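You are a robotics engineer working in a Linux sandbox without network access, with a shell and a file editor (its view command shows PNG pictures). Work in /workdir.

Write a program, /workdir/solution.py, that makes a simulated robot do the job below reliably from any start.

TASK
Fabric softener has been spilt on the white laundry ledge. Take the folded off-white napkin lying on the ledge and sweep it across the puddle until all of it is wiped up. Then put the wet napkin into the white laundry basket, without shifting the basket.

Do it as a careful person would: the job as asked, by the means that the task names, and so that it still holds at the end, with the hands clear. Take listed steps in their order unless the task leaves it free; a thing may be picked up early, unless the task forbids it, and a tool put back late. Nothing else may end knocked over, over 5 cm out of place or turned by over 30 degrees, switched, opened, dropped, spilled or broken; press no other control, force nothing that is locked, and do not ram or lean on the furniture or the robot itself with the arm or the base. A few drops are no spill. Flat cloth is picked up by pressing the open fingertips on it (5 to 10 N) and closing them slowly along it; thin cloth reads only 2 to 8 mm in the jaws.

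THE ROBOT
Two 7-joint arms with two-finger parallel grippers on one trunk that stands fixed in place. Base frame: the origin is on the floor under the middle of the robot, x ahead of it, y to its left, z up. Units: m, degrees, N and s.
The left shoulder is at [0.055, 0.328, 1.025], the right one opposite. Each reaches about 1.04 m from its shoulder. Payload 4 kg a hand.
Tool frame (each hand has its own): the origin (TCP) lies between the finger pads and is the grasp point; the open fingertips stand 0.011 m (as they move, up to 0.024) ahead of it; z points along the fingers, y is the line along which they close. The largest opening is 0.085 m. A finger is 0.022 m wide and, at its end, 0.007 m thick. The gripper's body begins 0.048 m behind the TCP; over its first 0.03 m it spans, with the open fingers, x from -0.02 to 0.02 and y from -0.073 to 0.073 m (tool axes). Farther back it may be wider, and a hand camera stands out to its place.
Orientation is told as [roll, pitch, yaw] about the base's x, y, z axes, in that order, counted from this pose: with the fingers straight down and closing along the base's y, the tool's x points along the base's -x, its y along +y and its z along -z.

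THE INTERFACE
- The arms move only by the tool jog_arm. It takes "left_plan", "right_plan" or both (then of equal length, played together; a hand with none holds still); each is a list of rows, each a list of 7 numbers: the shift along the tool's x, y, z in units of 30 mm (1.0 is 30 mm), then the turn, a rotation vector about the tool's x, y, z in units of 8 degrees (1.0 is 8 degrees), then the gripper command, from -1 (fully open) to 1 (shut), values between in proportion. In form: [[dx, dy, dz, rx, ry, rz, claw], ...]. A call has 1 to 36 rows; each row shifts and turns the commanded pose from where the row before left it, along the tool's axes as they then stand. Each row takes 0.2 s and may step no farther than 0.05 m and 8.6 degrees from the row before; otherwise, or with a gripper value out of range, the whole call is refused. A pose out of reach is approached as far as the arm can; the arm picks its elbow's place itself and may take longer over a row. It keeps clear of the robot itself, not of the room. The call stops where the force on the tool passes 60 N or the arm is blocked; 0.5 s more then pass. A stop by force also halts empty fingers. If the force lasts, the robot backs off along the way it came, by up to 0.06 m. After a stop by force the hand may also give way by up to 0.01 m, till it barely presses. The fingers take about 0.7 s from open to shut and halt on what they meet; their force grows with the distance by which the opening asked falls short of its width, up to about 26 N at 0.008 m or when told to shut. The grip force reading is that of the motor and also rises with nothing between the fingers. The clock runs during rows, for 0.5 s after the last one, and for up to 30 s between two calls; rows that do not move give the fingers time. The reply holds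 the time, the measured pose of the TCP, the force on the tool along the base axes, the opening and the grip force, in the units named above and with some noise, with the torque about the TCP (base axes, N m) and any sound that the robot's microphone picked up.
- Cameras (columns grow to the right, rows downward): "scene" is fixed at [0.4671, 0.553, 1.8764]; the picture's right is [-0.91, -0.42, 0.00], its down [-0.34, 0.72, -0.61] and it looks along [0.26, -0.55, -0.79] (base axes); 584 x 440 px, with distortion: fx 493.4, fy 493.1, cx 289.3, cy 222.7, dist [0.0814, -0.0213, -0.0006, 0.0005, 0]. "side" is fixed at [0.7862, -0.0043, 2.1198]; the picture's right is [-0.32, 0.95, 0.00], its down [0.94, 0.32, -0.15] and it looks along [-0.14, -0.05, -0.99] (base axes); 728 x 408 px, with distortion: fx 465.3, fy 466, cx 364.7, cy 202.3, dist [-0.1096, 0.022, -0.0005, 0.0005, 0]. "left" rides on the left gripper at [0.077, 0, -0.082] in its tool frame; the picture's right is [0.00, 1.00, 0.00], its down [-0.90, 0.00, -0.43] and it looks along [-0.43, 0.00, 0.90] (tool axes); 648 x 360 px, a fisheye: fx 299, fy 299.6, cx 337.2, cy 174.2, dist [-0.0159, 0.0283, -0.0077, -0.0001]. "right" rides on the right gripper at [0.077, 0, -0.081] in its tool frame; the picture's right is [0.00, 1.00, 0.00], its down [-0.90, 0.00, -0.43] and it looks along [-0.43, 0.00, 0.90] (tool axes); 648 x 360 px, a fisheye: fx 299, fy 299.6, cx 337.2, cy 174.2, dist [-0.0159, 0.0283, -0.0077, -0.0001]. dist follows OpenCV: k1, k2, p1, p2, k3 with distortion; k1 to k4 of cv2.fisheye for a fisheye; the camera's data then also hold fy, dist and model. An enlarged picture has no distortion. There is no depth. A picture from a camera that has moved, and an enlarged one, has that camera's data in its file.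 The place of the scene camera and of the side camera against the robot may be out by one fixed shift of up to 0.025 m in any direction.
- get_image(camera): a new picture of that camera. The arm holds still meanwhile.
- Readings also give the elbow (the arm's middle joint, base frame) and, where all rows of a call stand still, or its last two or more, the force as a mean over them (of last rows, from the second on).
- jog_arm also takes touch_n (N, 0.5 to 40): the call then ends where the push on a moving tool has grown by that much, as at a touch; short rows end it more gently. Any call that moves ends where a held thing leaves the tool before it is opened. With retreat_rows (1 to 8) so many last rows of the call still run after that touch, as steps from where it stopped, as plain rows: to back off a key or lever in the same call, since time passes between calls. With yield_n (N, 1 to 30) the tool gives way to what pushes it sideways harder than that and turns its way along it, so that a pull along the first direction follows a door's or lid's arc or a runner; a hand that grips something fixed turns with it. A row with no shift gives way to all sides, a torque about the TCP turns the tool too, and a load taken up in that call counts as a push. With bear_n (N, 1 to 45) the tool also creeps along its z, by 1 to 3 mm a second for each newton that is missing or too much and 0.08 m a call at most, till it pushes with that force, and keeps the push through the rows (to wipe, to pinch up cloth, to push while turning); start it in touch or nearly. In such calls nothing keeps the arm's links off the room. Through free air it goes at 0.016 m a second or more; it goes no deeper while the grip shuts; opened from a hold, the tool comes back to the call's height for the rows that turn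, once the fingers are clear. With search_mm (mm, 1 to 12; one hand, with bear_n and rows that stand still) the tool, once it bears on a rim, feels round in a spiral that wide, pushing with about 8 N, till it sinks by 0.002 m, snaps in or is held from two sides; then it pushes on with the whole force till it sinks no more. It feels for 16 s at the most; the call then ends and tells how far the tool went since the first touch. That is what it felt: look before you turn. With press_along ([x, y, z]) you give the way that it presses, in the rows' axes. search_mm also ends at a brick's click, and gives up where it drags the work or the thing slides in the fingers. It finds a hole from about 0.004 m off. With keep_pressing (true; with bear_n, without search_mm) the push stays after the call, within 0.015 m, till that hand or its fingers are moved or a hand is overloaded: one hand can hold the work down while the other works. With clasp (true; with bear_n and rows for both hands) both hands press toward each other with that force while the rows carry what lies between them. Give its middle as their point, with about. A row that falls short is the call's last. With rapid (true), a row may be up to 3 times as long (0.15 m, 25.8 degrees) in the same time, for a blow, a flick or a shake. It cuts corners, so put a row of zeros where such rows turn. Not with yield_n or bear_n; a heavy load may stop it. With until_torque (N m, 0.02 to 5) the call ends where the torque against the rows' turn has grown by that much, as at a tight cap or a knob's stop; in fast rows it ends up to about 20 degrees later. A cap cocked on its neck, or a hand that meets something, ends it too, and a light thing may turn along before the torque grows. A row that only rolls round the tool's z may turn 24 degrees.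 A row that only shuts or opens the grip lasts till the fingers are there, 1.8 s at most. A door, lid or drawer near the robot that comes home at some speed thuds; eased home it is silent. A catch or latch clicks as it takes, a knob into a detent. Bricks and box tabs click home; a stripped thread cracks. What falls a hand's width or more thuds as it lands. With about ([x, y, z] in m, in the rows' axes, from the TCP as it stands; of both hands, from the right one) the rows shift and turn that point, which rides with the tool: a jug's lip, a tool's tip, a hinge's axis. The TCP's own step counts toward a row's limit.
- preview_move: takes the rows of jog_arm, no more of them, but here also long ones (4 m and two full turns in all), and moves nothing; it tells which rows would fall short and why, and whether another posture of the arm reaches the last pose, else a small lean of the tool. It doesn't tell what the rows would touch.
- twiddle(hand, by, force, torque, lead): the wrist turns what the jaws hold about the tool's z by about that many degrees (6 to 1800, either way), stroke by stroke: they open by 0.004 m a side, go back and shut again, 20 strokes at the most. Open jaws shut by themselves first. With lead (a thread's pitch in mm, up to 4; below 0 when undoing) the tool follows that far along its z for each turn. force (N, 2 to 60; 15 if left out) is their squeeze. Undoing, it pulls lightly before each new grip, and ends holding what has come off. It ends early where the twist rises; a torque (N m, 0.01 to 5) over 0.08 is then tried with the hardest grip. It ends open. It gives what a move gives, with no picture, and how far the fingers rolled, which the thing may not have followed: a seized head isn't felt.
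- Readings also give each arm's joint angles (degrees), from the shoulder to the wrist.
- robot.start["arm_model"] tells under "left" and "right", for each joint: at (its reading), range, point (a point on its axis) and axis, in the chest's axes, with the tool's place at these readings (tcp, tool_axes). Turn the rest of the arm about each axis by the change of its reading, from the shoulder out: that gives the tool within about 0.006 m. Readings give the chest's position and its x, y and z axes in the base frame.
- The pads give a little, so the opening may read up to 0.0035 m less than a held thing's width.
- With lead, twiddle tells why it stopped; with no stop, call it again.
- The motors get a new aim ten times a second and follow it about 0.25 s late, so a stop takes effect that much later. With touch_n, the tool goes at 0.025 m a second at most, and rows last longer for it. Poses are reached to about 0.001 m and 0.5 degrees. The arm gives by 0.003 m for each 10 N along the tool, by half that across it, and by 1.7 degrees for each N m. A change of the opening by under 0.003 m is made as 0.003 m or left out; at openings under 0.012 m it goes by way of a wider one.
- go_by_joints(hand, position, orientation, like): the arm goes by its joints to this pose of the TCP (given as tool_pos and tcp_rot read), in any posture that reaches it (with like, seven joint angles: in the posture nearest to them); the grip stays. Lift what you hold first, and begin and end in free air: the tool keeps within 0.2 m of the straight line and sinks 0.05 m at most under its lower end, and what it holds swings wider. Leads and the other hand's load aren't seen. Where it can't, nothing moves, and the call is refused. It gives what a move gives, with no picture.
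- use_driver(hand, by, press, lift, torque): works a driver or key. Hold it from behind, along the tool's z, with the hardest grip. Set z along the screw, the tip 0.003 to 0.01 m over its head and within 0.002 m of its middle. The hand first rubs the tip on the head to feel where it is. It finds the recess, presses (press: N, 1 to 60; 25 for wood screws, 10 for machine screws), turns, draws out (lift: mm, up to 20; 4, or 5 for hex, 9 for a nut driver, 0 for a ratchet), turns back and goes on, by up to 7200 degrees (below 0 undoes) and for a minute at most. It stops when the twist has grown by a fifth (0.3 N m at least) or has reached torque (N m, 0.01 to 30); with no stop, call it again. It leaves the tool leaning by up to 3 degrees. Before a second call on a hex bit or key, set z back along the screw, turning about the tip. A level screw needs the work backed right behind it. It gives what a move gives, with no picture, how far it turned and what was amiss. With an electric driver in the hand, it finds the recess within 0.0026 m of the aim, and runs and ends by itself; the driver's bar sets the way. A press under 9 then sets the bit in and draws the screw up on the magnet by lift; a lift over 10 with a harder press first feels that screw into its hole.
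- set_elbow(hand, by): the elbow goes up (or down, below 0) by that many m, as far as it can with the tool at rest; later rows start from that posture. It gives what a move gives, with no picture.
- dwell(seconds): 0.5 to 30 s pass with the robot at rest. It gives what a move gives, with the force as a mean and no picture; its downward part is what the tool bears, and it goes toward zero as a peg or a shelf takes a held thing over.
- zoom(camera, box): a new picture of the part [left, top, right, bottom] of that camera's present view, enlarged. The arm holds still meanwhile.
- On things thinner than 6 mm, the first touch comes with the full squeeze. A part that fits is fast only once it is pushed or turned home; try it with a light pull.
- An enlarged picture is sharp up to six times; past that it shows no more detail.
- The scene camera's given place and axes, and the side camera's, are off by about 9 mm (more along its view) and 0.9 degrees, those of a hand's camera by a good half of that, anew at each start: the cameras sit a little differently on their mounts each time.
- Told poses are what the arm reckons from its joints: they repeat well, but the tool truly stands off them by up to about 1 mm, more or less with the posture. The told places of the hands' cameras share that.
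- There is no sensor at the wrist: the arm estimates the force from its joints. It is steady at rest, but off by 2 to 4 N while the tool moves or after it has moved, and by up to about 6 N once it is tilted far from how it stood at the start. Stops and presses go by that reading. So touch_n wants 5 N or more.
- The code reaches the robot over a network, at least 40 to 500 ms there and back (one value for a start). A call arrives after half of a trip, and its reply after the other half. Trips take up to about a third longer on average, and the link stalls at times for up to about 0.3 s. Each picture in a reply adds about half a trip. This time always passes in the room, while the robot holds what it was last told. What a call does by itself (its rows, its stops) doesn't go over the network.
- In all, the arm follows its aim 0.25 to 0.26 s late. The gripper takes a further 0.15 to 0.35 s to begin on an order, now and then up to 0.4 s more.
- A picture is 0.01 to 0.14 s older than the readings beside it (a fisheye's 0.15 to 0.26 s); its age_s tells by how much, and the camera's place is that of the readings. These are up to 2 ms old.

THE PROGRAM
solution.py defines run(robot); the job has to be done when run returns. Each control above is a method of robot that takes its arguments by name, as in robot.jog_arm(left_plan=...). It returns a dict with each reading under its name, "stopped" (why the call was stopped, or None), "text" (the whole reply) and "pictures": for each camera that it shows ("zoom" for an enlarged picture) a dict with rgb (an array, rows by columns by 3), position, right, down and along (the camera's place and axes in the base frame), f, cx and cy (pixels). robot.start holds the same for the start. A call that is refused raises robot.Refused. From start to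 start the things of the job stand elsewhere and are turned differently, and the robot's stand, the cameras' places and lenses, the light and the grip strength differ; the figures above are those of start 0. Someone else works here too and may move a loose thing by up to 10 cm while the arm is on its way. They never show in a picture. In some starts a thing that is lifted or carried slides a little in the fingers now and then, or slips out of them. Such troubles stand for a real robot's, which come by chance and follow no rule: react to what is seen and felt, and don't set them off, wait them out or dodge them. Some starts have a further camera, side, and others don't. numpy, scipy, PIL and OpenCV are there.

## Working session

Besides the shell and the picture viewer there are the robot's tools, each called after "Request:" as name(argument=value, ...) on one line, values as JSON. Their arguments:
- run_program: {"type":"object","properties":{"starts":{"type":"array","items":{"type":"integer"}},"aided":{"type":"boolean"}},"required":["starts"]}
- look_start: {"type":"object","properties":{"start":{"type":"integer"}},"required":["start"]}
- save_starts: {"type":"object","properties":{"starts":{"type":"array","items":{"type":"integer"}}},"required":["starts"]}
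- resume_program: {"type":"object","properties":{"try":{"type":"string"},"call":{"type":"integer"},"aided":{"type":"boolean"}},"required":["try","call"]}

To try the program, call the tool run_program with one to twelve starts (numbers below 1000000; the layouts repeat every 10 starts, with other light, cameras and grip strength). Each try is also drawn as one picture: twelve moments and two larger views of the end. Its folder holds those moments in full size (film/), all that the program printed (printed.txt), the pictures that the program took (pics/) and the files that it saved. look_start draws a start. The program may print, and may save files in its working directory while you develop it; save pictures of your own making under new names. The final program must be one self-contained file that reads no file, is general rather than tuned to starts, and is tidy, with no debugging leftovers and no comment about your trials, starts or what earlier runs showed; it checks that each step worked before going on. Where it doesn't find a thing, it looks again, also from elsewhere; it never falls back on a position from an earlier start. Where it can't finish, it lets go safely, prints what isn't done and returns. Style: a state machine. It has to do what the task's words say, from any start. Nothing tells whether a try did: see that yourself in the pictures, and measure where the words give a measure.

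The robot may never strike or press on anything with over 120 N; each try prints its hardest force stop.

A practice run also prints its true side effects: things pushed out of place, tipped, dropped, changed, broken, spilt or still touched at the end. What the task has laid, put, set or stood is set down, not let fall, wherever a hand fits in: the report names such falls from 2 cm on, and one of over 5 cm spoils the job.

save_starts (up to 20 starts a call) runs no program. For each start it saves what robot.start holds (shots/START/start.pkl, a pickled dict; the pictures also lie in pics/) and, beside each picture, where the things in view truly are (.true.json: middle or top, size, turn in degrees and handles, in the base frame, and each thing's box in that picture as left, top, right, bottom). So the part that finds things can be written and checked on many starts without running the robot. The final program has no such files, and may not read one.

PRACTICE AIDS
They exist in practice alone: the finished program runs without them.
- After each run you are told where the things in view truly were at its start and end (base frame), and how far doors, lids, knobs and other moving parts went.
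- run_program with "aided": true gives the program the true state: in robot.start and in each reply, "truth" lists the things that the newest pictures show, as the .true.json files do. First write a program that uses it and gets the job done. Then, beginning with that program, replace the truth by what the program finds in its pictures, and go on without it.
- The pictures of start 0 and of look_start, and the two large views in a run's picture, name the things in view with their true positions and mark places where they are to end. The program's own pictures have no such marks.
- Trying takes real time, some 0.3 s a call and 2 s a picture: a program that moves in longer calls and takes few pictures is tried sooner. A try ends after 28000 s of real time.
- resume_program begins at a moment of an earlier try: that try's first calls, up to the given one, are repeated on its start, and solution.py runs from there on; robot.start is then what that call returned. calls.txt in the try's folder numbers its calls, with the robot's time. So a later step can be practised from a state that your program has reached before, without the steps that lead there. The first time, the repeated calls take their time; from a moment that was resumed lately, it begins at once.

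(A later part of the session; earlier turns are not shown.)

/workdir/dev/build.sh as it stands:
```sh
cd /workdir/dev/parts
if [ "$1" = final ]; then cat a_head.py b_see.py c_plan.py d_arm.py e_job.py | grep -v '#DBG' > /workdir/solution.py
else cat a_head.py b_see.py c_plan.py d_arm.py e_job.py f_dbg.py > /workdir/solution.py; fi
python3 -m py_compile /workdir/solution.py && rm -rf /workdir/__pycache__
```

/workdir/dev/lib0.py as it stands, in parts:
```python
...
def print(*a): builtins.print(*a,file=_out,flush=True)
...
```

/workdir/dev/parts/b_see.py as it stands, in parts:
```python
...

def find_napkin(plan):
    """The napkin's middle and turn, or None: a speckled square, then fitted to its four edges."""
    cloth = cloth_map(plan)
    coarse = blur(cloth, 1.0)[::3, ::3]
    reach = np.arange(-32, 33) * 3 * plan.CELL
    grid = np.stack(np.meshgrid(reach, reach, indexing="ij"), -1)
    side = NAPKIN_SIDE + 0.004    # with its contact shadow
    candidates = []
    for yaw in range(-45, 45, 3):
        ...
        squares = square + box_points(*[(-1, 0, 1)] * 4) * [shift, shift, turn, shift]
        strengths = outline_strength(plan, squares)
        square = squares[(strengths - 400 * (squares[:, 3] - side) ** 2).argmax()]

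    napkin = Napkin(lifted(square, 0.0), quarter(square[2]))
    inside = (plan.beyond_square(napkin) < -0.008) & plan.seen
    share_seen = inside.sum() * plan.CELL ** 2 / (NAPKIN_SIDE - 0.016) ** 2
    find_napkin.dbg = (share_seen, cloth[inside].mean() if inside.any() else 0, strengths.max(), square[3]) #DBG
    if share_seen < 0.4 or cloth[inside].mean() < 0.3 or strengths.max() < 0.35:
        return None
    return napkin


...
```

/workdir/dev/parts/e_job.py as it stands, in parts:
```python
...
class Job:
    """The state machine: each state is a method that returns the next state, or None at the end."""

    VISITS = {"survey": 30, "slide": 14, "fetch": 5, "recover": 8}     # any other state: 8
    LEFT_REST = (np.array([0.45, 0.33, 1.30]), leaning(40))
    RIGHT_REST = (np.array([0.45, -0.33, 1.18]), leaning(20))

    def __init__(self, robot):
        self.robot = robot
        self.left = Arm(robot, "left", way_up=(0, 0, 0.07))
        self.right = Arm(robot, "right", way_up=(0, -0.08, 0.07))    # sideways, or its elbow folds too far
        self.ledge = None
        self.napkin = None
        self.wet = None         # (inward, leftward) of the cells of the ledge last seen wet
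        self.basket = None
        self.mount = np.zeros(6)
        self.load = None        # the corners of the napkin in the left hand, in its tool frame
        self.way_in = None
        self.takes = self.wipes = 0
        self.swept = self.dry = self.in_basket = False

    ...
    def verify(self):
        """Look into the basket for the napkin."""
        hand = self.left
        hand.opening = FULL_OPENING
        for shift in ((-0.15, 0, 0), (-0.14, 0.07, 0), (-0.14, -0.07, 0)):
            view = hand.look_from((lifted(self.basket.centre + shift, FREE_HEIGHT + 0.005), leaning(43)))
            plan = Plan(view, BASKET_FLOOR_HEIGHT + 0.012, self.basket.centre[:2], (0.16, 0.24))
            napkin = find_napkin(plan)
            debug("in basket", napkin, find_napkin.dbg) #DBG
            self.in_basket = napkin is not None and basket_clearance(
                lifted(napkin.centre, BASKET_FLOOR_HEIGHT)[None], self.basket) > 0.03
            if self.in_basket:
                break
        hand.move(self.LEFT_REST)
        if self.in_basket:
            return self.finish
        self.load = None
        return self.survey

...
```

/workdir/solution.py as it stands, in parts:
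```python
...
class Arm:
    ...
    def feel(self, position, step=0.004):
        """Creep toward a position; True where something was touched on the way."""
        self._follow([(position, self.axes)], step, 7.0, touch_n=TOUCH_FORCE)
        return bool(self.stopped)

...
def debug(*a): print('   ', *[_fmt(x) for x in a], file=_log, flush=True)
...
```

```bash
cd /workdir; python3 dev/stat.py 017; ls runs | tail -6; tail -5 solution.py; for r in 017_start50 017_start59; do sed -n '/== carry/,/== locate_basket/p' runs/$r/log.txt | head -48 | cut -c1-170 | grep -v '^    pic'; echo; done
```

```text
017_start50 P s sl s T SW s W s sl s B F C !R P V s sl s B F C D V .
    L3552/1628 L3543/1479 e-3 L105/395 L0/89 e+0 in:(0.529 0.553 0.277 0.168) in:(0.581 0.503 0.268 0.168) in:(0.530 0.637 0.292 0.165) e-2 (74 77) room 0.035 T-0.004 in:(1.000 0.998 0.830 0.169)
    grip t100 t99 s99 s101 c68 c68 c91 c66 c66 c66 c67 c66 s66 s67 s66 Emin r [ 0.03 -0.69  1.17] l max y 0.49
017_start52 P s sl s T SW !R P s sl s T SW s W s sl s B F C D V .
    L3526/1591 L2471/1431 e+3 L681/492 L1458/1346 e+3 L0/319 L0/0 e+3 (67 74) room 0.035 T in:(0.999 1.000 0.837 0.170)
    grip t98 t98 s98 t95 t95 s96 s96 c65 c65 c65 c64 c65 s65 s69 s68 Emin r [ 0.03 -0.72  1.16] l max y 0.57
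017_start58 P s sl s T !R P s sl s T SW s W s sl s B F C D V .
    L3735/1702 L3350/1692 e+1 L3378/1574 L2703/1129 e+3 L0/355 L0/0 e+2 (69 73) room 0.033 T-0.002 in:(1.000 0.984 0.823 0.166)
    grip t95 t96 t97 t96 t95 s95 s95 c69 c68 c68 c69 c69 s69 s69 s69 Emin r [ 0.03 -0.75  0.8 ] l max y 0.49
017_start59 P s sl s T SW s W s sl s B F C !R P V s sl s B F C D V .
    L3785/2187 L3808/2225 e+7 L260/835 L0/249 e+7 in:(0.459 0.505 0.292 0.170) in:(0.437 0.595 0.314 0.167) in:(0.429 0.716 0.322 0.165) e+5 (72 80) room 0.031 T-0.006 in:(1.001 0.995 0.834 0.168)
    grip t91 t92 s92 s92 c68 c69 c68 c66 c65 c65 c66 c64 s65 s64 s64 Emin r [ 0.03 -0.74  0.8 ] l max y 0.41
017_start61 P s sl s sl s T SW s W s sl s B F C !R P V s B F C D V .
    L3634/1565 L3620/1625 L3633/1543 e-2 L0/477 L0/0 e-2 (343 364) (343 364) (343 364) in:(0.648 0.493 0.273 0.169) in:(0.513 0.498 0.289 0.169) in:(0.558 0.591 0.308 0.167) e-3 (72 74) room 0.035 T-0.001 in:(1.000 0.992 0.847 0.168)
    grip t97 t98 s97 s99 c67 c68 c69 c68 c70 c69 c69 c70 c67 c67 c68 c68 c68 s68 s69 s68 Emin r [ 0.03 -0.58  1.2 ] l max y 0.44
016_start57
017_start50
017_start52
017_start58
017_start59
017_start61
    if _f['kind'] == 'nobasket' and _dbg['state'] == 'carry':
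        _f['m'] = _f.get('m', 0) + 1
        if _f['m'] == 3: _f['kind'] = None
        return None
    return _find0(*a)
== carry
  l 165.5 [ 0.626 -0.303  0.947] [-90   0  70] F [ 0 -1  1] w 0.0104 q [ 60  68  -6  72 132  63 -57] E [ 0.26 -0.    1.18] 
       TRUE [0.691, -0.325, 0.946] -20.000 0
  l 166.9 [ 0.676 -0.285  1.007] [-90   0  70] F [-1  0  1] w 0.0104 q [ 55  62  -5  70 134  56 -54] E [0.28 0.03 1.22] 
       TRUE [0.741, -0.308, 1.006] -20.000 0
  l 168.9 [ 0.676 -0.285  1.006] [-90   0  70] F [-1  0  1] w 0.0853 q [ 55  63  -5  70 134  56 -55] E [0.28 0.03 1.22] 
       TRUE [0.727, -0.302, 0.946] -20.000 29
  l 169.9 [ 0.676 -0.285  1.006] [-90   0  70] F [-1  0  1] w 0.0853 q [ 55  63  -5  70 134  56 -55] E [0.28 0.03 1.22] 
  l 171.6 [ 0.601 -0.257  1.007] [-90   0  70] F [0 1 2] w 0.0853 q [ 59  57  -6  86 134  66 -60] E [0.25 0.03 1.26] 
       TRUE [0.653, -0.277, 0.946] -23.000 29
  l 173.6 [ 0.601 -0.257  1.007] [-90   0  70] F [-1  0  2] w 0.0112 q [ 59  57  -6  86 133  66 -60] E [0.25 0.03 1.26] 
       TRUE [0.685, -0.292, 0.995] -24.000 9
== recover
  l 175.1 [ 0.626 -0.303  0.946] [-90   0  70] F [-2  0  4] w 0.0108 q [ 60  68  -5  71 132  64 -57] E [ 0.26 -0.    1.18] 
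       TRUE [0.71, -0.338, 0.941] -24.000 3
  l 176.1 [ 0.627 -0.304  0.908] [-90   0  70] F [-2  0  5] w 0.0104 q [ 60  72  -5  69 133  65 -60] E [ 0.27 -0.01  1.15] 
       TRUE [0.711, -0.338, 0.906] -24.000 1
  l 177.6 [ 0.627 -0.304  0.907] [-90   0  70] F [-2  0  3] w 0.0296 q [ 60  72  -5  69 133  65 -59] E [ 0.27 -0.01  1.15] 
       TRUE [0.711, -0.338, 0.907] -23.000 0
  l 179.2 [ 0.556 -0.277  0.976] [-90   0  70] F [-2  0  3] w 0.0296 q [ 64  60  -7  86 129  71 -60] E [0.23 0.01 1.24] 
  l 181.6 [ 0.545 -0.273  1.256] [-75   0  70] F [-2 -1  0] w 0.0296 q [ 59  34 -17  65  87  53   1] E [0.19 0.13 1.38] 
  l 186.0 [0.451 0.33  1.301] [   0   40 -180] F [-3 -1  3] w 0.0296 q [ 32 -16  19  85  13  71 -12] E [-0.04  0.4   1.43] 
  r 188.7 [ 0.451 -0.329  1.179] [   0   20 -180] F [0 0 0] w 0.0853 q [-14  -4 -13  89  -1  74   1] E [ 0.03 -0.33  1.44] 
== prepare
  r 189.6 [ 0.45 -0.33  1.18] [  0  20 180] F [0 0 1] w 0.0853 q [-14  -4 -13  89  -1  75   1] E [ 0.03 -0.33  1.44] 
  l 191.9 [0.45 0.33 1.3 ] [   0   40 -180] F [-4 -1  1] w 0.0296 q [ -3 -14  -2  85  -2  70   1] E [-0.05  0.33  1.43] 
== verify
  l 194.2 [0.683 0.186 1.249] [  0  43 180] F [-2  1  1] w 0.0848 q [ 10  18 -14  63  23  60 -27] E [0.19 0.31 1.42] 
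    in basket None (0.529 0.553 0.277 0.168)
  l 195.6 [0.693 0.256 1.25 ] [  0  43 180] F [ 0 -1  2] w 0.0848 q [  0  17 -15  65  15  56 -16] E [0.18 0.34 1.43] 
    in basket None (0.581 0.503 0.268 0.168)
  l 197.5 [0.694 0.116 1.25 ] [   0   43 -180] F [-1 -1  2] w 0.0848 q [ 20  24 -12  54  28  66 -33] E [0.22 0.28 1.41] 
    in basket None (0.530 0.637 0.292 0.165)
  l 201.2 [0.451 0.331 1.298] [   0   40 -180] F [-1  0  2] w 0.0848 q [  1 -14   2  85   0  69   0] E [-0.04  0.34  1.43] 
== survey
  r 203.5 [ 0.606 -0.364  1.15 ] [  0  31 180] F [1 1 0] w 0.0853 q [-14  11 -11  83   0  55   4] E [ 0.13 -0.35  1.44] 
    napkin (0.713,-0.341,-24.0) (1.000 1.000 0.852 0.166)
    miss [ 0.022 -0.009] [ 0.66  -0.121] -0.726
== slide
  r 205.5 [ 0.701 -0.34   1.021] [  0  30 178] F [2 0 1] w 0.0853 q [-6 27 -8 83  7 39 -6] E [ 0.25 -0.36  1.4 ] 
    napkin (0.713,-0.340,-25.5) (0.913 1.000 0.708 0.162)
  r 207.3 [ 0.719 -0.341  0.94 ] [  0  30 179] F [ 0 -1  2] w 0.0853 q [-5 34 -6 87  8 28 -7] E [ 0.3  -0.36  1.37] 
  r 209.0 [ 0.72  -0.342  0.928] [  0  30 179] F [0 0 3] w 0.0853 q [-5 35 -6 88  8 27 -7] E [ 0.3  -0.36  1.37] STOP ght hand): the force on the tool changed by as much 

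== carry
  l 173.5 [ 0.676 -0.304  0.946] [-90   0  70] F [ 0  1 -3] w 0.0103 q [ 57  70  -3  64 133  57 -56] E [0.28 0.   1.17] 
       TRUE [0.742, -0.324, 0.947] -19.000 0
  l 174.9 [ 0.718 -0.276  1.008] [-90   0  70] F [-1  0 -3] w 0.0103 q [ 52  64  -2  65 135  51 -55] E [0.3  0.03 1.21] 
       TRUE [0.784, -0.297, 1.008] -19.000 0
  l 178.1 [ 0.727 -0.247  1.295] [-90   0  70] F [-1  0 -3] w 0.0099 q [ 49  44  -5  53 104  34 -12] E [0.25 0.11 1.33] 
       TRUE [0.792, -0.267, 1.296] -20.000 0
  l 180.0 [ 0.727 -0.247  1.295] [-90   0  70] F [ 0  0 -2] w 0.0851 q [ 49  44  -5  53 103  34 -12] E [0.25 0.11 1.33]  heard: thud
       TRUE [0.785, -0.265, 0.907] -21.000 180
  l 181.0 [ 0.727 -0.247  1.295] [-90   0  70] F [ 0  0 -2] w 0.0851 q [ 49  44  -5  53 103  34 -12] E [0.25 0.11 1.33] 
  l 183.3 [ 0.653 -0.219  1.294] [-90   0  70] F [-2  0 -3] w 0.0851 q [ 53  34  -4  71 111  40 -24] E [0.2  0.15 1.38] 
  l 185.3 [ 0.653 -0.219  1.294] [-90   0  70] F [-1  0 -3] w 0.0 q [ 53  34  -4  71 111  40 -24] E [0.2  0.15 1.38] 
== recover
  l 186.9 [ 0.653 -0.219  1.294] [-90   0  70] F [-1  0 -3] w 0.03 q [ 53  34  -4  71 111  40 -24] E [0.2  0.15 1.38] 
  l 191.0 [0.449 0.33  1.3  ] [   0   40 -180] F [ 0  0 -1] w 0.03 q [ 38 -18  22  86  16  71 -14] E [-0.04  0.41  1.43] 
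  r 194.0 [ 0.449 -0.33   1.179] [  0  20 180] F [-1  1  0] w 0.0851 q [-18  -4 -16  89  -2  74   2] E [ 0.03 -0.33  1.44] 
== prepare
  r 195.0 [ 0.45 -0.33  1.18] [  0  20 180] F [ 0  0 -1] w 0.0851 q [-18  -4 -16  89  -2  75   2] E [ 0.03 -0.33  1.44] 
  l 197.7 [0.45 0.33 1.3 ] [   0   40 -180] F [ 0  0 -1] w 0.03 q [ -4 -15  -2  85  -2  69   1] E [-0.05  0.33  1.43] 
== verify
  l 201.1 [0.731 0.183 1.25 ] [   0   43 -180] F [ 1  0 -1] w 0.0851 q [ 12  26 -12  52  21  63 -23] E [0.24 0.3  1.41] 
    in basket None (0.459 0.505 0.292 0.170)
  l 203.3 [0.743 0.252 1.25 ] [  0  43 180] F [ 0  0 -2] w 0.0851 q [  2  25 -13  53  16  61 -14] E [0.24 0.33 1.41] 
    in basket None (0.437 0.595 0.314 0.167)
  l 204.8 [0.743 0.114 1.25 ] [   0   43 -180] F [ 0  1 -1] w 0.0851 q [ 21  32  -9  42  25  68 -29] E [0.27 0.26 1.38] 
    in basket None (0.429 0.716 0.322 0.165)
  l 207.8 [0.45  0.332 1.301] [  0  40 180] F [ 1  0 -1] w 0.0851 q [  2 -15   2  85   0  69   1] E [-0.05  0.34  1.43] 
== survey
  r 209.7 [ 0.65  -0.356  1.149] [   0   31 -180] F [ 0  0 -1] w 0.0851 q [-11  17 -11  76   2  57   1] E [ 0.18 -0.36  1.43] 
    napkin (0.780,-0.267,-20.5) (1.000 1.000 0.850 0.170)
    miss [0.048 0.059] [ 0.7   -0.116] -0.172
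== slide
  r 212.6 [ 0.766 -0.268  1.02 ] [  0  30 180] F [ 1 -1 -1] w 0.0851 q [  3  37  -6  68  11  46 -13] E [ 0.31 -0.32  1.36] 
    napkin (0.781,-0.267,-20.0) (0.920 0.999 0.713 0.170)
  r 214.2 [ 0.786 -0.266  0.941] [  0  30 180] F [-1 -1  2] w 0.0851 q [  4  43  -5  70  11  38 -14] E [ 0.35 -0.32  1.33] 
  r 216.2 [ 0.788 -0.268  0.928] [  0  30 180] F [0 0 3] w 0.0851 q [  4  44  -5  71  11  36 -14] E [ 0.35 -0.32  1.33] STOP ght hand): the force on the tool changed by a
       TRUE [0.785, -0.265, 0.906] -21.000 180
    napkin (0.780,-0.267,-21.0) (0.539 1.000 0.521 0.169)
  r 218.4 [ 0.74  -0.327  0.927] [   0   30 -180] F [ 0 -1  7] w 0.0851 q [-5 38 -8 84 10 28 -8] E [ 0.32 -0.36  1.36] 
       TRUE [0.738, -0.324, 0.906] -20.000 180
  r 220.3 [ 0.74  -0.327  0.981] [   0   30 -180] F [0 0 0] w 0.0851 q [ -6  35 -10  79   9  37  -6] E [ 0.3  -0.36  1.37] 
       TRUE [0.738, -0.324, 0.907] -20.000 180
```

```bash
cd /workdir/dev/parts; python3 - <<'E'
def sub(f,a,b):
    s=open(f).read(); assert s.count(a)==1,(f,a,s.count(a)); open(f,'w').write(s.replace(a,b))
J='e_job.py'
sub('b_see.py','def find_napkin(plan):','def find_napkin(plan, least_outline=0.35):')
sub('b_see.py','strengths.max() < 0.35:','strengths.max() < least_outline:')
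sub(J,'''            napkin = find_napkin(plan)
            debug("in basket"''','''            napkin = find_napkin(plan, least_outline=0.5)     # the basket's slots can look like speckle
            debug("in basket"''')
sub(J,'''        self.way_in = None
''','')
sub(J,'''        self.mount = np.zeros(6)
''','''        self.mount = None       # the left camera's shift and turn on the tool
''')
sub(J,'''    VISITS = {"survey": 30, "slide": 14, "fetch": 5, "recover": 8}     # any other state: 8
''','''    VISITS = {"prepare": 10, "survey": 30, "slide": 14, "fetch": 5}    # at most; any other state: 8
''')
E
cd /workdir; sh dev/build.sh final; python3 -m pyflakes solution.py 2>&1 | head; grep -n -i "debug\|dbg\|truth\|pickle\|open(" solution.py; awk '{ if (length($0)>110) print FNR": "length($0) }' solution.py; wc -l solution.py; python3 - <<'E'
import ast,re
s=open('/workdir/solution.py').read()
names=set(re.findall(r'^(?:def|class) (\w+)|^([A-Z_]+) =|^    def (\w+)',s,re.M))
for t in names:
    n=''.join(t)
    if len(re.findall(r'\b'+n+r'\b',s))<2: print('unused',n)
for a in set(re.findall(r'self\.(\w+)',s)):
    if len(re.findall(r'\.'+a+r'\b',s))<2: print('attr once',a)
print(re.findall(r'\n\n\n\n+',s))
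E
sed -n '/^# -* the job/,$p' solution.py
```

```text
python3.13: No module named pyflakes
979 solution.py
attr once recover
attr once next_on_ledge
attr once wipe
attr once fetch
attr once _grain
attr once take
attr once set_down
attr once VISITS
attr once locate_basket
attr once slide
attr once sweep
attr once judge_wetness
[]
# ---------------------------------------------------------------- the job

class Job:
    """The state machine: each state is a method that returns the next state, or None at the end."""

    VISITS = {"prepare": 10, "survey": 30, "slide": 14, "fetch": 5}    # at most; any other state: 8
    LEFT_REST = (np.array([0.45, 0.33, 1.30]), leaning(40))
    RIGHT_REST = (np.array([0.45, -0.33, 1.18]), leaning(20))

    def __init__(self, robot):
        self.robot = robot
        self.left = Arm(robot, "left", way_up=(0, 0, 0.07))
        self.right = Arm(robot, "right", way_up=(0, -0.08, 0.07))    # sideways, or its elbow folds too far
        self.ledge = None
        self.napkin = None
        self.wet = None         # (inward, leftward) of the cells of the ledge last seen wet
        self.basket = None
        self.mount = None       # the left camera's shift and turn on the tool
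        self.load = None        # the corners of the napkin in the left hand, in its tool frame
        self.takes = self.wipes = 0
        self.swept = self.dry = self.in_basket = False

    def run(self):
        visits, state = {}, self.prepare
        while state is not None:
            name = state.__name__
            visits[name] = visits.get(name, 0) + 1
            if visits[name] > self.VISITS.get(name, 8):
                print(f"Giving up: the step '{name}' keeps coming back.")
                state = self.give_up
            try:
                state = state()
            except (Setback, self.robot.Refused) as trouble:
                print(f"Setback in the step '{name}': {trouble}")
                state = self.recover

    # ---- states: on the ledge

    def prepare(self):
        """Bring both arms, elbows up, into postures that can reach straight ahead."""
        self.right.take_posture(*self.RIGHT_REST, [-20, 10, -15, 95, 0, 60, 0])
        self.left.take_posture(*self.LEFT_REST, [0, 5, 0, 95, 0, 60, 0])
        return self.survey if self.load is None else self.verify

    def survey(self):
        """Find the napkin, the ledge and what is still wet, from one viewpoint after another."""
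        self.right.opening = FULL_OPENING
        for shift in ((0, 0, 0), (0.04, 0.07, -0.03), (-0.04, -0.08, 0.03), (0.03, -0.2, -0.03)):
            above = (0.60, -0.33, 1.16) if self.ledge is None else self.ledge.point(-0.05, -0.24, 1.15)
            view = self.right.look_from((np.add(above, shift), leaning(31)))
            self.napkin = self.napkin_in(view)
            plan = Plan(view, LEDGE_HEIGHT, view.position[:2] + [0.07, 0], (0.22, 0.42))
            self.ledge = find_ledge(plan, self.napkin) or self.ledge
            if self.napkin is not None and self.ledge is not None:
                self.judge_wetness(plan)
                if self.wet is not None:
                    break
        if self.napkin is None or self.ledge is None:
            print("The napkin or the ledge is not to be seen.")
            return self.give_up
        return self.next_on_ledge()

    def slide(self):
        """Slide the napkin under the fingertips to where a hand can take it."""
        place, turn = self.place_wanted(), self.turn_wanted()
        pose_at = self.press_on_napkin(turn, place[0])
        path = [pose_at(place, 1.0)]
        # The napkin follows a turn of the fingertips only while it slides.
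        if abs(turn) > 300 * np.linalg.norm(self.ledge.measure(self.napkin.centre) - place) + 4:
            path.insert(0, pose_at((0.115, place[1]), 0.5))
        self.right.drag(*path)
        self.right.lift_off(0.06)
        return self.survey

    def take(self):
        """Take the napkin by its overhanging corner with the right hand and try the grip with a lift."""
        hand, heading = self.right, self.ledge.yaw + RIGHT_TAKE_HEADING
        corner = self.napkin.centre - 0.095 * direction(self.napkin.yaw + 45)
        between = (self.ledge.point(-0.12, self.place_wanted()[1] - 0.12, 1.06), leaning(45, 10))
        self.takes += 1
        self.grip_overhang(hand, corner, heading, 0.009, between)
        hand.carry((hand.position + 0.04 * UP, level(heading)), step=0.015)
        return self.sweep

    def sweep(self):
        """Sweep the held napkin flat across the puddle and back, and leave it lying at the edge."""
        hand = self.right
        taken_at, axes = hand.way_back[0]
        start = taken_at - 0.002 * UP
        beyond = self.ledge.point(self.ledge.measure(start)[0], self.wet[:, 1].min() - 0.07, start[2])
        hand.carry((start, axes), (beyond, level(self.ledge.yaw + 10)), step=0.012)
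        self.swept = True
        hand.carry((start, axes), step=0.012)
        self.withdraw(hand)
        return self.survey

    def wipe(self):
        """Press the napkin down and rub it to and fro, in two lanes, over all that is wet or smeared."""
        self.wipes += 1
        half = NAPKIN_SIDE / 2
        (near, right), (far, left) = self.wet.min(0) - SMEAR, self.wet.max(0) + SMEAR
        near, far = np.clip([near + half, far - half], 0.06, LEDGE_FREE_DEPTH - half - 0.02)
        left = min(left + half, -half - 0.04)
        pose_at = self.press_on_napkin(quarter(self.ledge.yaw - self.napkin.yaw), near)
        corners = []
        for end in np.maximum([right, right - 0.04], half + 0.04 - LEDGE_FREE_LENGTH):
            corners += [(near, end), (far, end), (far, left), (far, end), (near, end), (near, left)]
        self.right.drag(pose_at((near, left), 0.0), *[pose_at(corner, 1.0) for corner in corners])
        self.right.lift_off(0.06)
        return self.survey

    # ---- states: into the basket

    def locate_basket(self):
        """Find the basket with the left camera, from two sides, which also tells the camera's seat."""
        hand, unknown_seat = self.left, (np.zeros(6), 0.005)
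        guess = Basket(self.ledge.point(0.18, 0.30), self.ledge.yaw)
        for shift in ((-0.23, 0, 0), (-0.26, 0.07, 0.02), (-0.26, -0.07, 0.02)):
            first = hand.look_from((lifted(guess.centre, 1.36) + shift, leaning(54)))
            basket = find_basket(first, guess, *unknown_seat)
            if basket is None:
                continue
            second = hand.look_from(self.over(basket))
            self.basket, self.mount = fit_basket([first, second], basket, *unknown_seat)
            if self.basket is not None:
                return self.fetch
        print("The basket is not to be seen.")
        return self.give_up

    def fetch(self):
        """Take the napkin by its overhanging side with the left hand, while the right one watches."""
        hand, heading = self.left, self.napkin.yaw
        self.right.move((self.ledge.point(-0.05, LEFT_TAKE_PLACE[1] - 0.29, 1.15), leaning(31)))
        side = self.napkin.centre - NAPKIN_SIDE / 2 * direction(heading)
        between = self.ledge.point(-0.11, LEFT_TAKE_PLACE[1] + 0.06, CARRY_HEIGHT - 0.04)
        edge_error = self.grip_overhang(hand, side, heading, 0.005, (between, level(heading, 15)))
        seen = self.napkin_in(self.right.look())
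        if seen is None or self.has_moved(seen):
            raise Setback("the napkin does not lie in the left hand as expected")
        corners = box_points(*[(-0.5, 0.5)] * 3) * [NAPKIN_SIDE, NAPKIN_SIDE, NAPKIN_THICKNESS]
        centre = lifted(self.napkin.centre + edge_error, hand.position[2])
        self.load = (corners @ rotation("z", self.napkin.yaw).T + centre - hand.position) @ hand.axes
        return self.carry

    def carry(self):
        """Lift the napkin over the ledge, carry it level to the basket and check the basket's place."""
        hand = self.left
        start, flat = hand.position, hand.axes
        over, tilted = self.over(self.basket)
        for goal in (start + 0.04 * UP, self.ledge.point(0.02, -0.16, start[2] + 0.10),
                     self.ledge.point(0.03, -0.13, CARRY_HEIGHT), over):
            hand.carry((goal, flat), step=0.025)
        for shift in ((0, 0, 0), (-0.06, 0.03, 0.04), (-0.06, 0.12, 0.04)):
            hand.carry((over + shift, tilted), step=0.025)
            basket = find_basket(hand.look(self.load * [1.1, 2.2, 1]), self.basket, self.mount, 0.0005)
            if basket is not None:
                if np.linalg.norm(basket.centre - self.basket.centre) > 0.012:
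                    self.basket = basket
                return self.set_down
        raise Setback("the basket is not where it was")

    def set_down(self):
        """Lower the napkin until its far edge stands on the basket's floor, and let it lie back there."""
        hand = self.left
        way, room = plan_set_down(self.basket, self.load)
        if room < 0:
            print("The hand does not fit into the basket from here.")
            return self.give_up
        hand.carry(way(0.0), step=0.025, turn=5.0)
        hand.carry(way(FEEL_FROM), step=0.012)
        hand.feel(way(1.0)[0] - min(0.7 * room, 0.022) * UP, 0.003)
        hand.set_jaws(RELEASE_OPENING)
        hand.rise(step=0.015)
        return self.verify

    def verify(self):
        """Look into the basket for the napkin."""
        hand = self.left
        hand.opening = FULL_OPENING
        for shift in ((-0.15, 0, 0), (-0.14, 0.07, 0), (-0.14, -0.07, 0)):
            view = hand.look_from((lifted(self.basket.centre + shift, FREE_HEIGHT + 0.005), leaning(43)))
            plan = Plan(view, BASKET_FLOOR_HEIGHT + 0.012, self.basket.centre[:2], (0.16, 0.24))
            napkin = find_napkin(plan, least_outline=0.5)     # the basket's slots can look like speckle
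            self.in_basket = napkin is not None and basket_clearance(
                lifted(napkin.centre, BASKET_FLOOR_HEIGHT)[None], self.basket) > 0.03
            if self.in_basket:
                break
        hand.move(self.LEFT_REST)
        if self.in_basket:
            return self.finish
        self.load = None
        return self.survey

    # ---- states: trouble and the end

    def recover(self):
        """Put down what is held, free the hands and begin afresh."""
        self.free_hands()
        self.left.move(self.LEFT_REST)
        self.right.move(self.RIGHT_REST)
        return self.prepare

    def give_up(self):
        try:
            self.free_hands()
        except (Setback, self.robot.Refused) as trouble:
            print(f"A hand could not be withdrawn: {trouble}")
        return self.finish

    def finish(self):
        if not self.dry:
            print("Not done: the ledge was not seen dry.")
        if not self.in_basket:
            print("Not done: the napkin was not seen in the basket.")
        if self.dry and self.in_basket:
            print("Done: the puddle is wiped up and the napkin lies in the basket.")

    # ---- steps that the states share

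    @staticmethod
    def over(basket):
        """A pose from which the left hand, gripping level, looks into the basket."""
        return lifted(basket.centre + [-0.15, -0.05, 0], BASKET_RIM_HEIGHT + 0.15), level(-15, 33)

    def napkin_in(self, view):
        plan = Plan(view, LEDGE_HEIGHT + 0.011, view.position[:2] + [0.07, 0], (0.22, 0.42))
        napkin = find_napkin(plan)
        if napkin is None or self.ledge is None:
            return napkin
        inward, leftward = self.ledge.measure(napkin.centre)
        return napkin if 0.0 < inward < LEDGE_FREE_DEPTH and -LEDGE_FREE_LENGTH < leftward < 0.03 else None

    def has_moved(self, seen):
        return np.linalg.norm(seen.centre - self.napkin.centre) > 0.022

    def judge_wetness(self, plan):
        """Note where the ledge is wet; after a wipe that left nothing to see, it is dry."""
        if self.dry:
            return
        bare = bare_ledge(plan, self.ledge, self.napkin)
        cells = self.ledge.measure(np.stack([plan.x, plan.y], -1))
        liquid = find_liquid(plan, bare)
        if liquid.any():
            self.wet = cells[liquid] if self.wet is None else np.vstack([self.wet, cells[liquid]])
        if self.wipes:
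            was_wet = ((cells > self.wet.min(0) - SMEAR) & (cells < self.wet.max(0) + SMEAR)).all(-1)
            self.dry = bare[was_wet].mean() > 0.75 and not (liquid | find_film(plan, bare) & was_wet).any()

    def place_wanted(self):
        """Where the napkin should lie to be taken; after a failed grip the right hand tries elsewhere."""
        if self.wiping_over():
            return LEFT_TAKE_PLACE
        return RIGHT_TAKE_PLACE[0], RIGHT_TAKE_PLACE[1] - 0.06 * self.takes

    def turn_wanted(self):
        return quarter(self.ledge.yaw + NAPKIN_YAW - self.napkin.yaw)

    def wiping_over(self):
        return self.dry or self.wipes >= 4

    def next_on_ledge(self):
        if not self.wiping_over() and (self.swept or self.takes >= 3):
            return self.wipe
        miss = np.abs(self.ledge.measure(self.napkin.centre) - self.place_wanted())
        if miss[0] > 0.009 or miss[1] > 0.025 or abs(self.turn_wanted()) > 8:
            return self.slide
        if self.wiping_over():
            return self.locate_basket
        if self.wet is None:
            print("No puddle is to be seen, so the whole free strip of the ledge is wiped.")
            self.wet = np.array([[SMEAR, -2 * SMEAR],
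                                 [LEDGE_FREE_DEPTH - SMEAR, 3 * SMEAR - LEDGE_FREE_LENGTH]])
        return self.take

    def press_on_napkin(self, turn, inward_wanted):
        """Set the right fingertips on the napkin, following it if it is moved meanwhile.

        Returns the hand's pose as a function of the napkin's place on the ledge and the part of `turn` made.
        """
        hand, axes = self.right, leaning(PRESS_TILT, -turn / 2)
        lowest = LEDGE_HEIGHT + NAPKIN_THICKNESS + 0.003
        second_descent = False
        for _ in range(5):
            inward, leftward = self.ledge.measure(self.napkin.centre)
            # Near its middle, but over the ledge all the way and clear of the washer.
            off_middle = max(min(0.115 - inward, 0.0), 0.04 - min(inward, inward_wanted))
            spot = self.ledge.point(inward + off_middle, leftward - np.clip(leftward + 0.09, 0, 0.05))
            hand.move((lifted(spot - [0.02, 0, 0], 1.02), axes))
            seen = self.napkin_in(hand.look())
            if seen is None:
                raise Setback("the napkin is not where it was")
            if self.has_moved(seen):
                self.napkin = seen
                continue
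            hand.way_out = [(hand.position, axes)]
            hand.move((lifted(spot, lowest + 0.024), axes), step=0.025)
            touched = hand.feel(lifted(spot, lowest))
            seen = self.napkin_in(hand.look())
            if touched and (second_descent or (seen is not None and not self.has_moved(seen))):
                break
            second_descent = True
            hand.lift_off(0.05)
        else:
            raise Setback("the fingertips did not get onto the napkin")
        hand.way_out = []
        offset = lifted(hand.position - self.napkin.centre, 0.0)

        def pose_at(place, part):
            turned = rotation("z", part * turn)
            return self.ledge.point(*place) + turned @ offset, turned @ axes
        return pose_at

    def grip_overhang(self, hand, overhang, heading, gap, between):
        """Close a level hand on the napkin's overhanging part, with the lower finger `gap` from the ledge.

        Returns how far the ledge's edge was felt to lie from where it was seen.
        """
        axes, along = level(heading), direction(heading)
        across = np.radians(heading - self.ledge.yaw)
        tip = 0.023 * np.cos(across) + 0.011 * abs(np.sin(across))
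        overhang = lifted(overhang, LEDGE_HEIGHT + NAPKIN_THICKNESS / 2)
        contact = overhang - along * (self.ledge.measure(overhang)[0] + tip) / np.cos(across)
        stand_off = overhang - 0.07 * along
        hand.move(between)
        hand.way_out = [between]
        hand.opening = TAKE_OPENING
        hand.move((stand_off + hand.way_up, axes), (stand_off, axes))
        hand.move((contact - 0.018 * along, axes), step=0.015)
        if not hand.feel(contact + 0.018 * along, 0.003):
            raise Setback("the ledge's edge was not felt")
        edge_error = (self.ledge.measure(hand.position)[0] + tip) * direction(self.ledge.yaw)
        hand.move((lifted(hand.position - gap * along, overhang[2]), axes), step=0.005)
        hand.set_jaws(0.0)
        if not hand.holds_napkin:
            raise Setback(f"the {hand.side} hand closed on nothing")
        return edge_error

    def withdraw(self, hand):
        """Open the hand, back it off the ledge's edge if it is level there, and take it up."""
        if hand.opening == 0:
            hand.set_jaws(TAKE_OPENING)
        along = hand.axes[:, 2]
        if abs(along[2]) < 0.2 and hand.position[2] < LEDGE_HEIGHT + 0.1:
            clear = hand.position - max(self.ledge.measure(hand.position)[0] + 0.105, 0.0) * along
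            hand.move((clear, hand.axes), (clear + hand.way_up, hand.axes))
        hand.rise()

    def free_hands(self):
        for hand in (self.left, self.right):
            hand.put_back()
            self.withdraw(hand)


def run(robot):
    Job(robot).run()
```

```bash
cd /workdir/dev/parts; python3 - <<'E'
def sub(f,a,b):
    s=open(f).read(); assert s.count(a)==1,(f,a,s.count(a)); open(f,'w').write(s.replace(a,b))
J='e_job.py'
sub(J,'of the cells of the ledge last seen wet','of the cells of the ledge seen wet so far')
sub(J,'''        hand.feel(way(1.0)[0] - min(''','''        # On the floor the napkin either pushes back or turns in the jaws, so a touch need not be felt.
        hand.feel(way(1.0)[0] - min(''')
sub(J,'''            except (Setback, self.robot.Refused) as trouble:
                print(f"Setback''','''            except (Setback, self.robot.Refused, ValueError) as trouble:    # the last from a failed fit
                print(f"Setback''')
E
cd /workdir; sh dev/build.sh final; grep -c -i "debug\|dbg\|truth\|pickle" solution.py; awk '{ if (length($0)>110) print FNR": "length($0) }' solution.py; cp solution.py dev/final_v1.py; md5sum solution.py
```

```text
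0
50bbef8c202fcced66c4d812e2710e3e  solution.py
```

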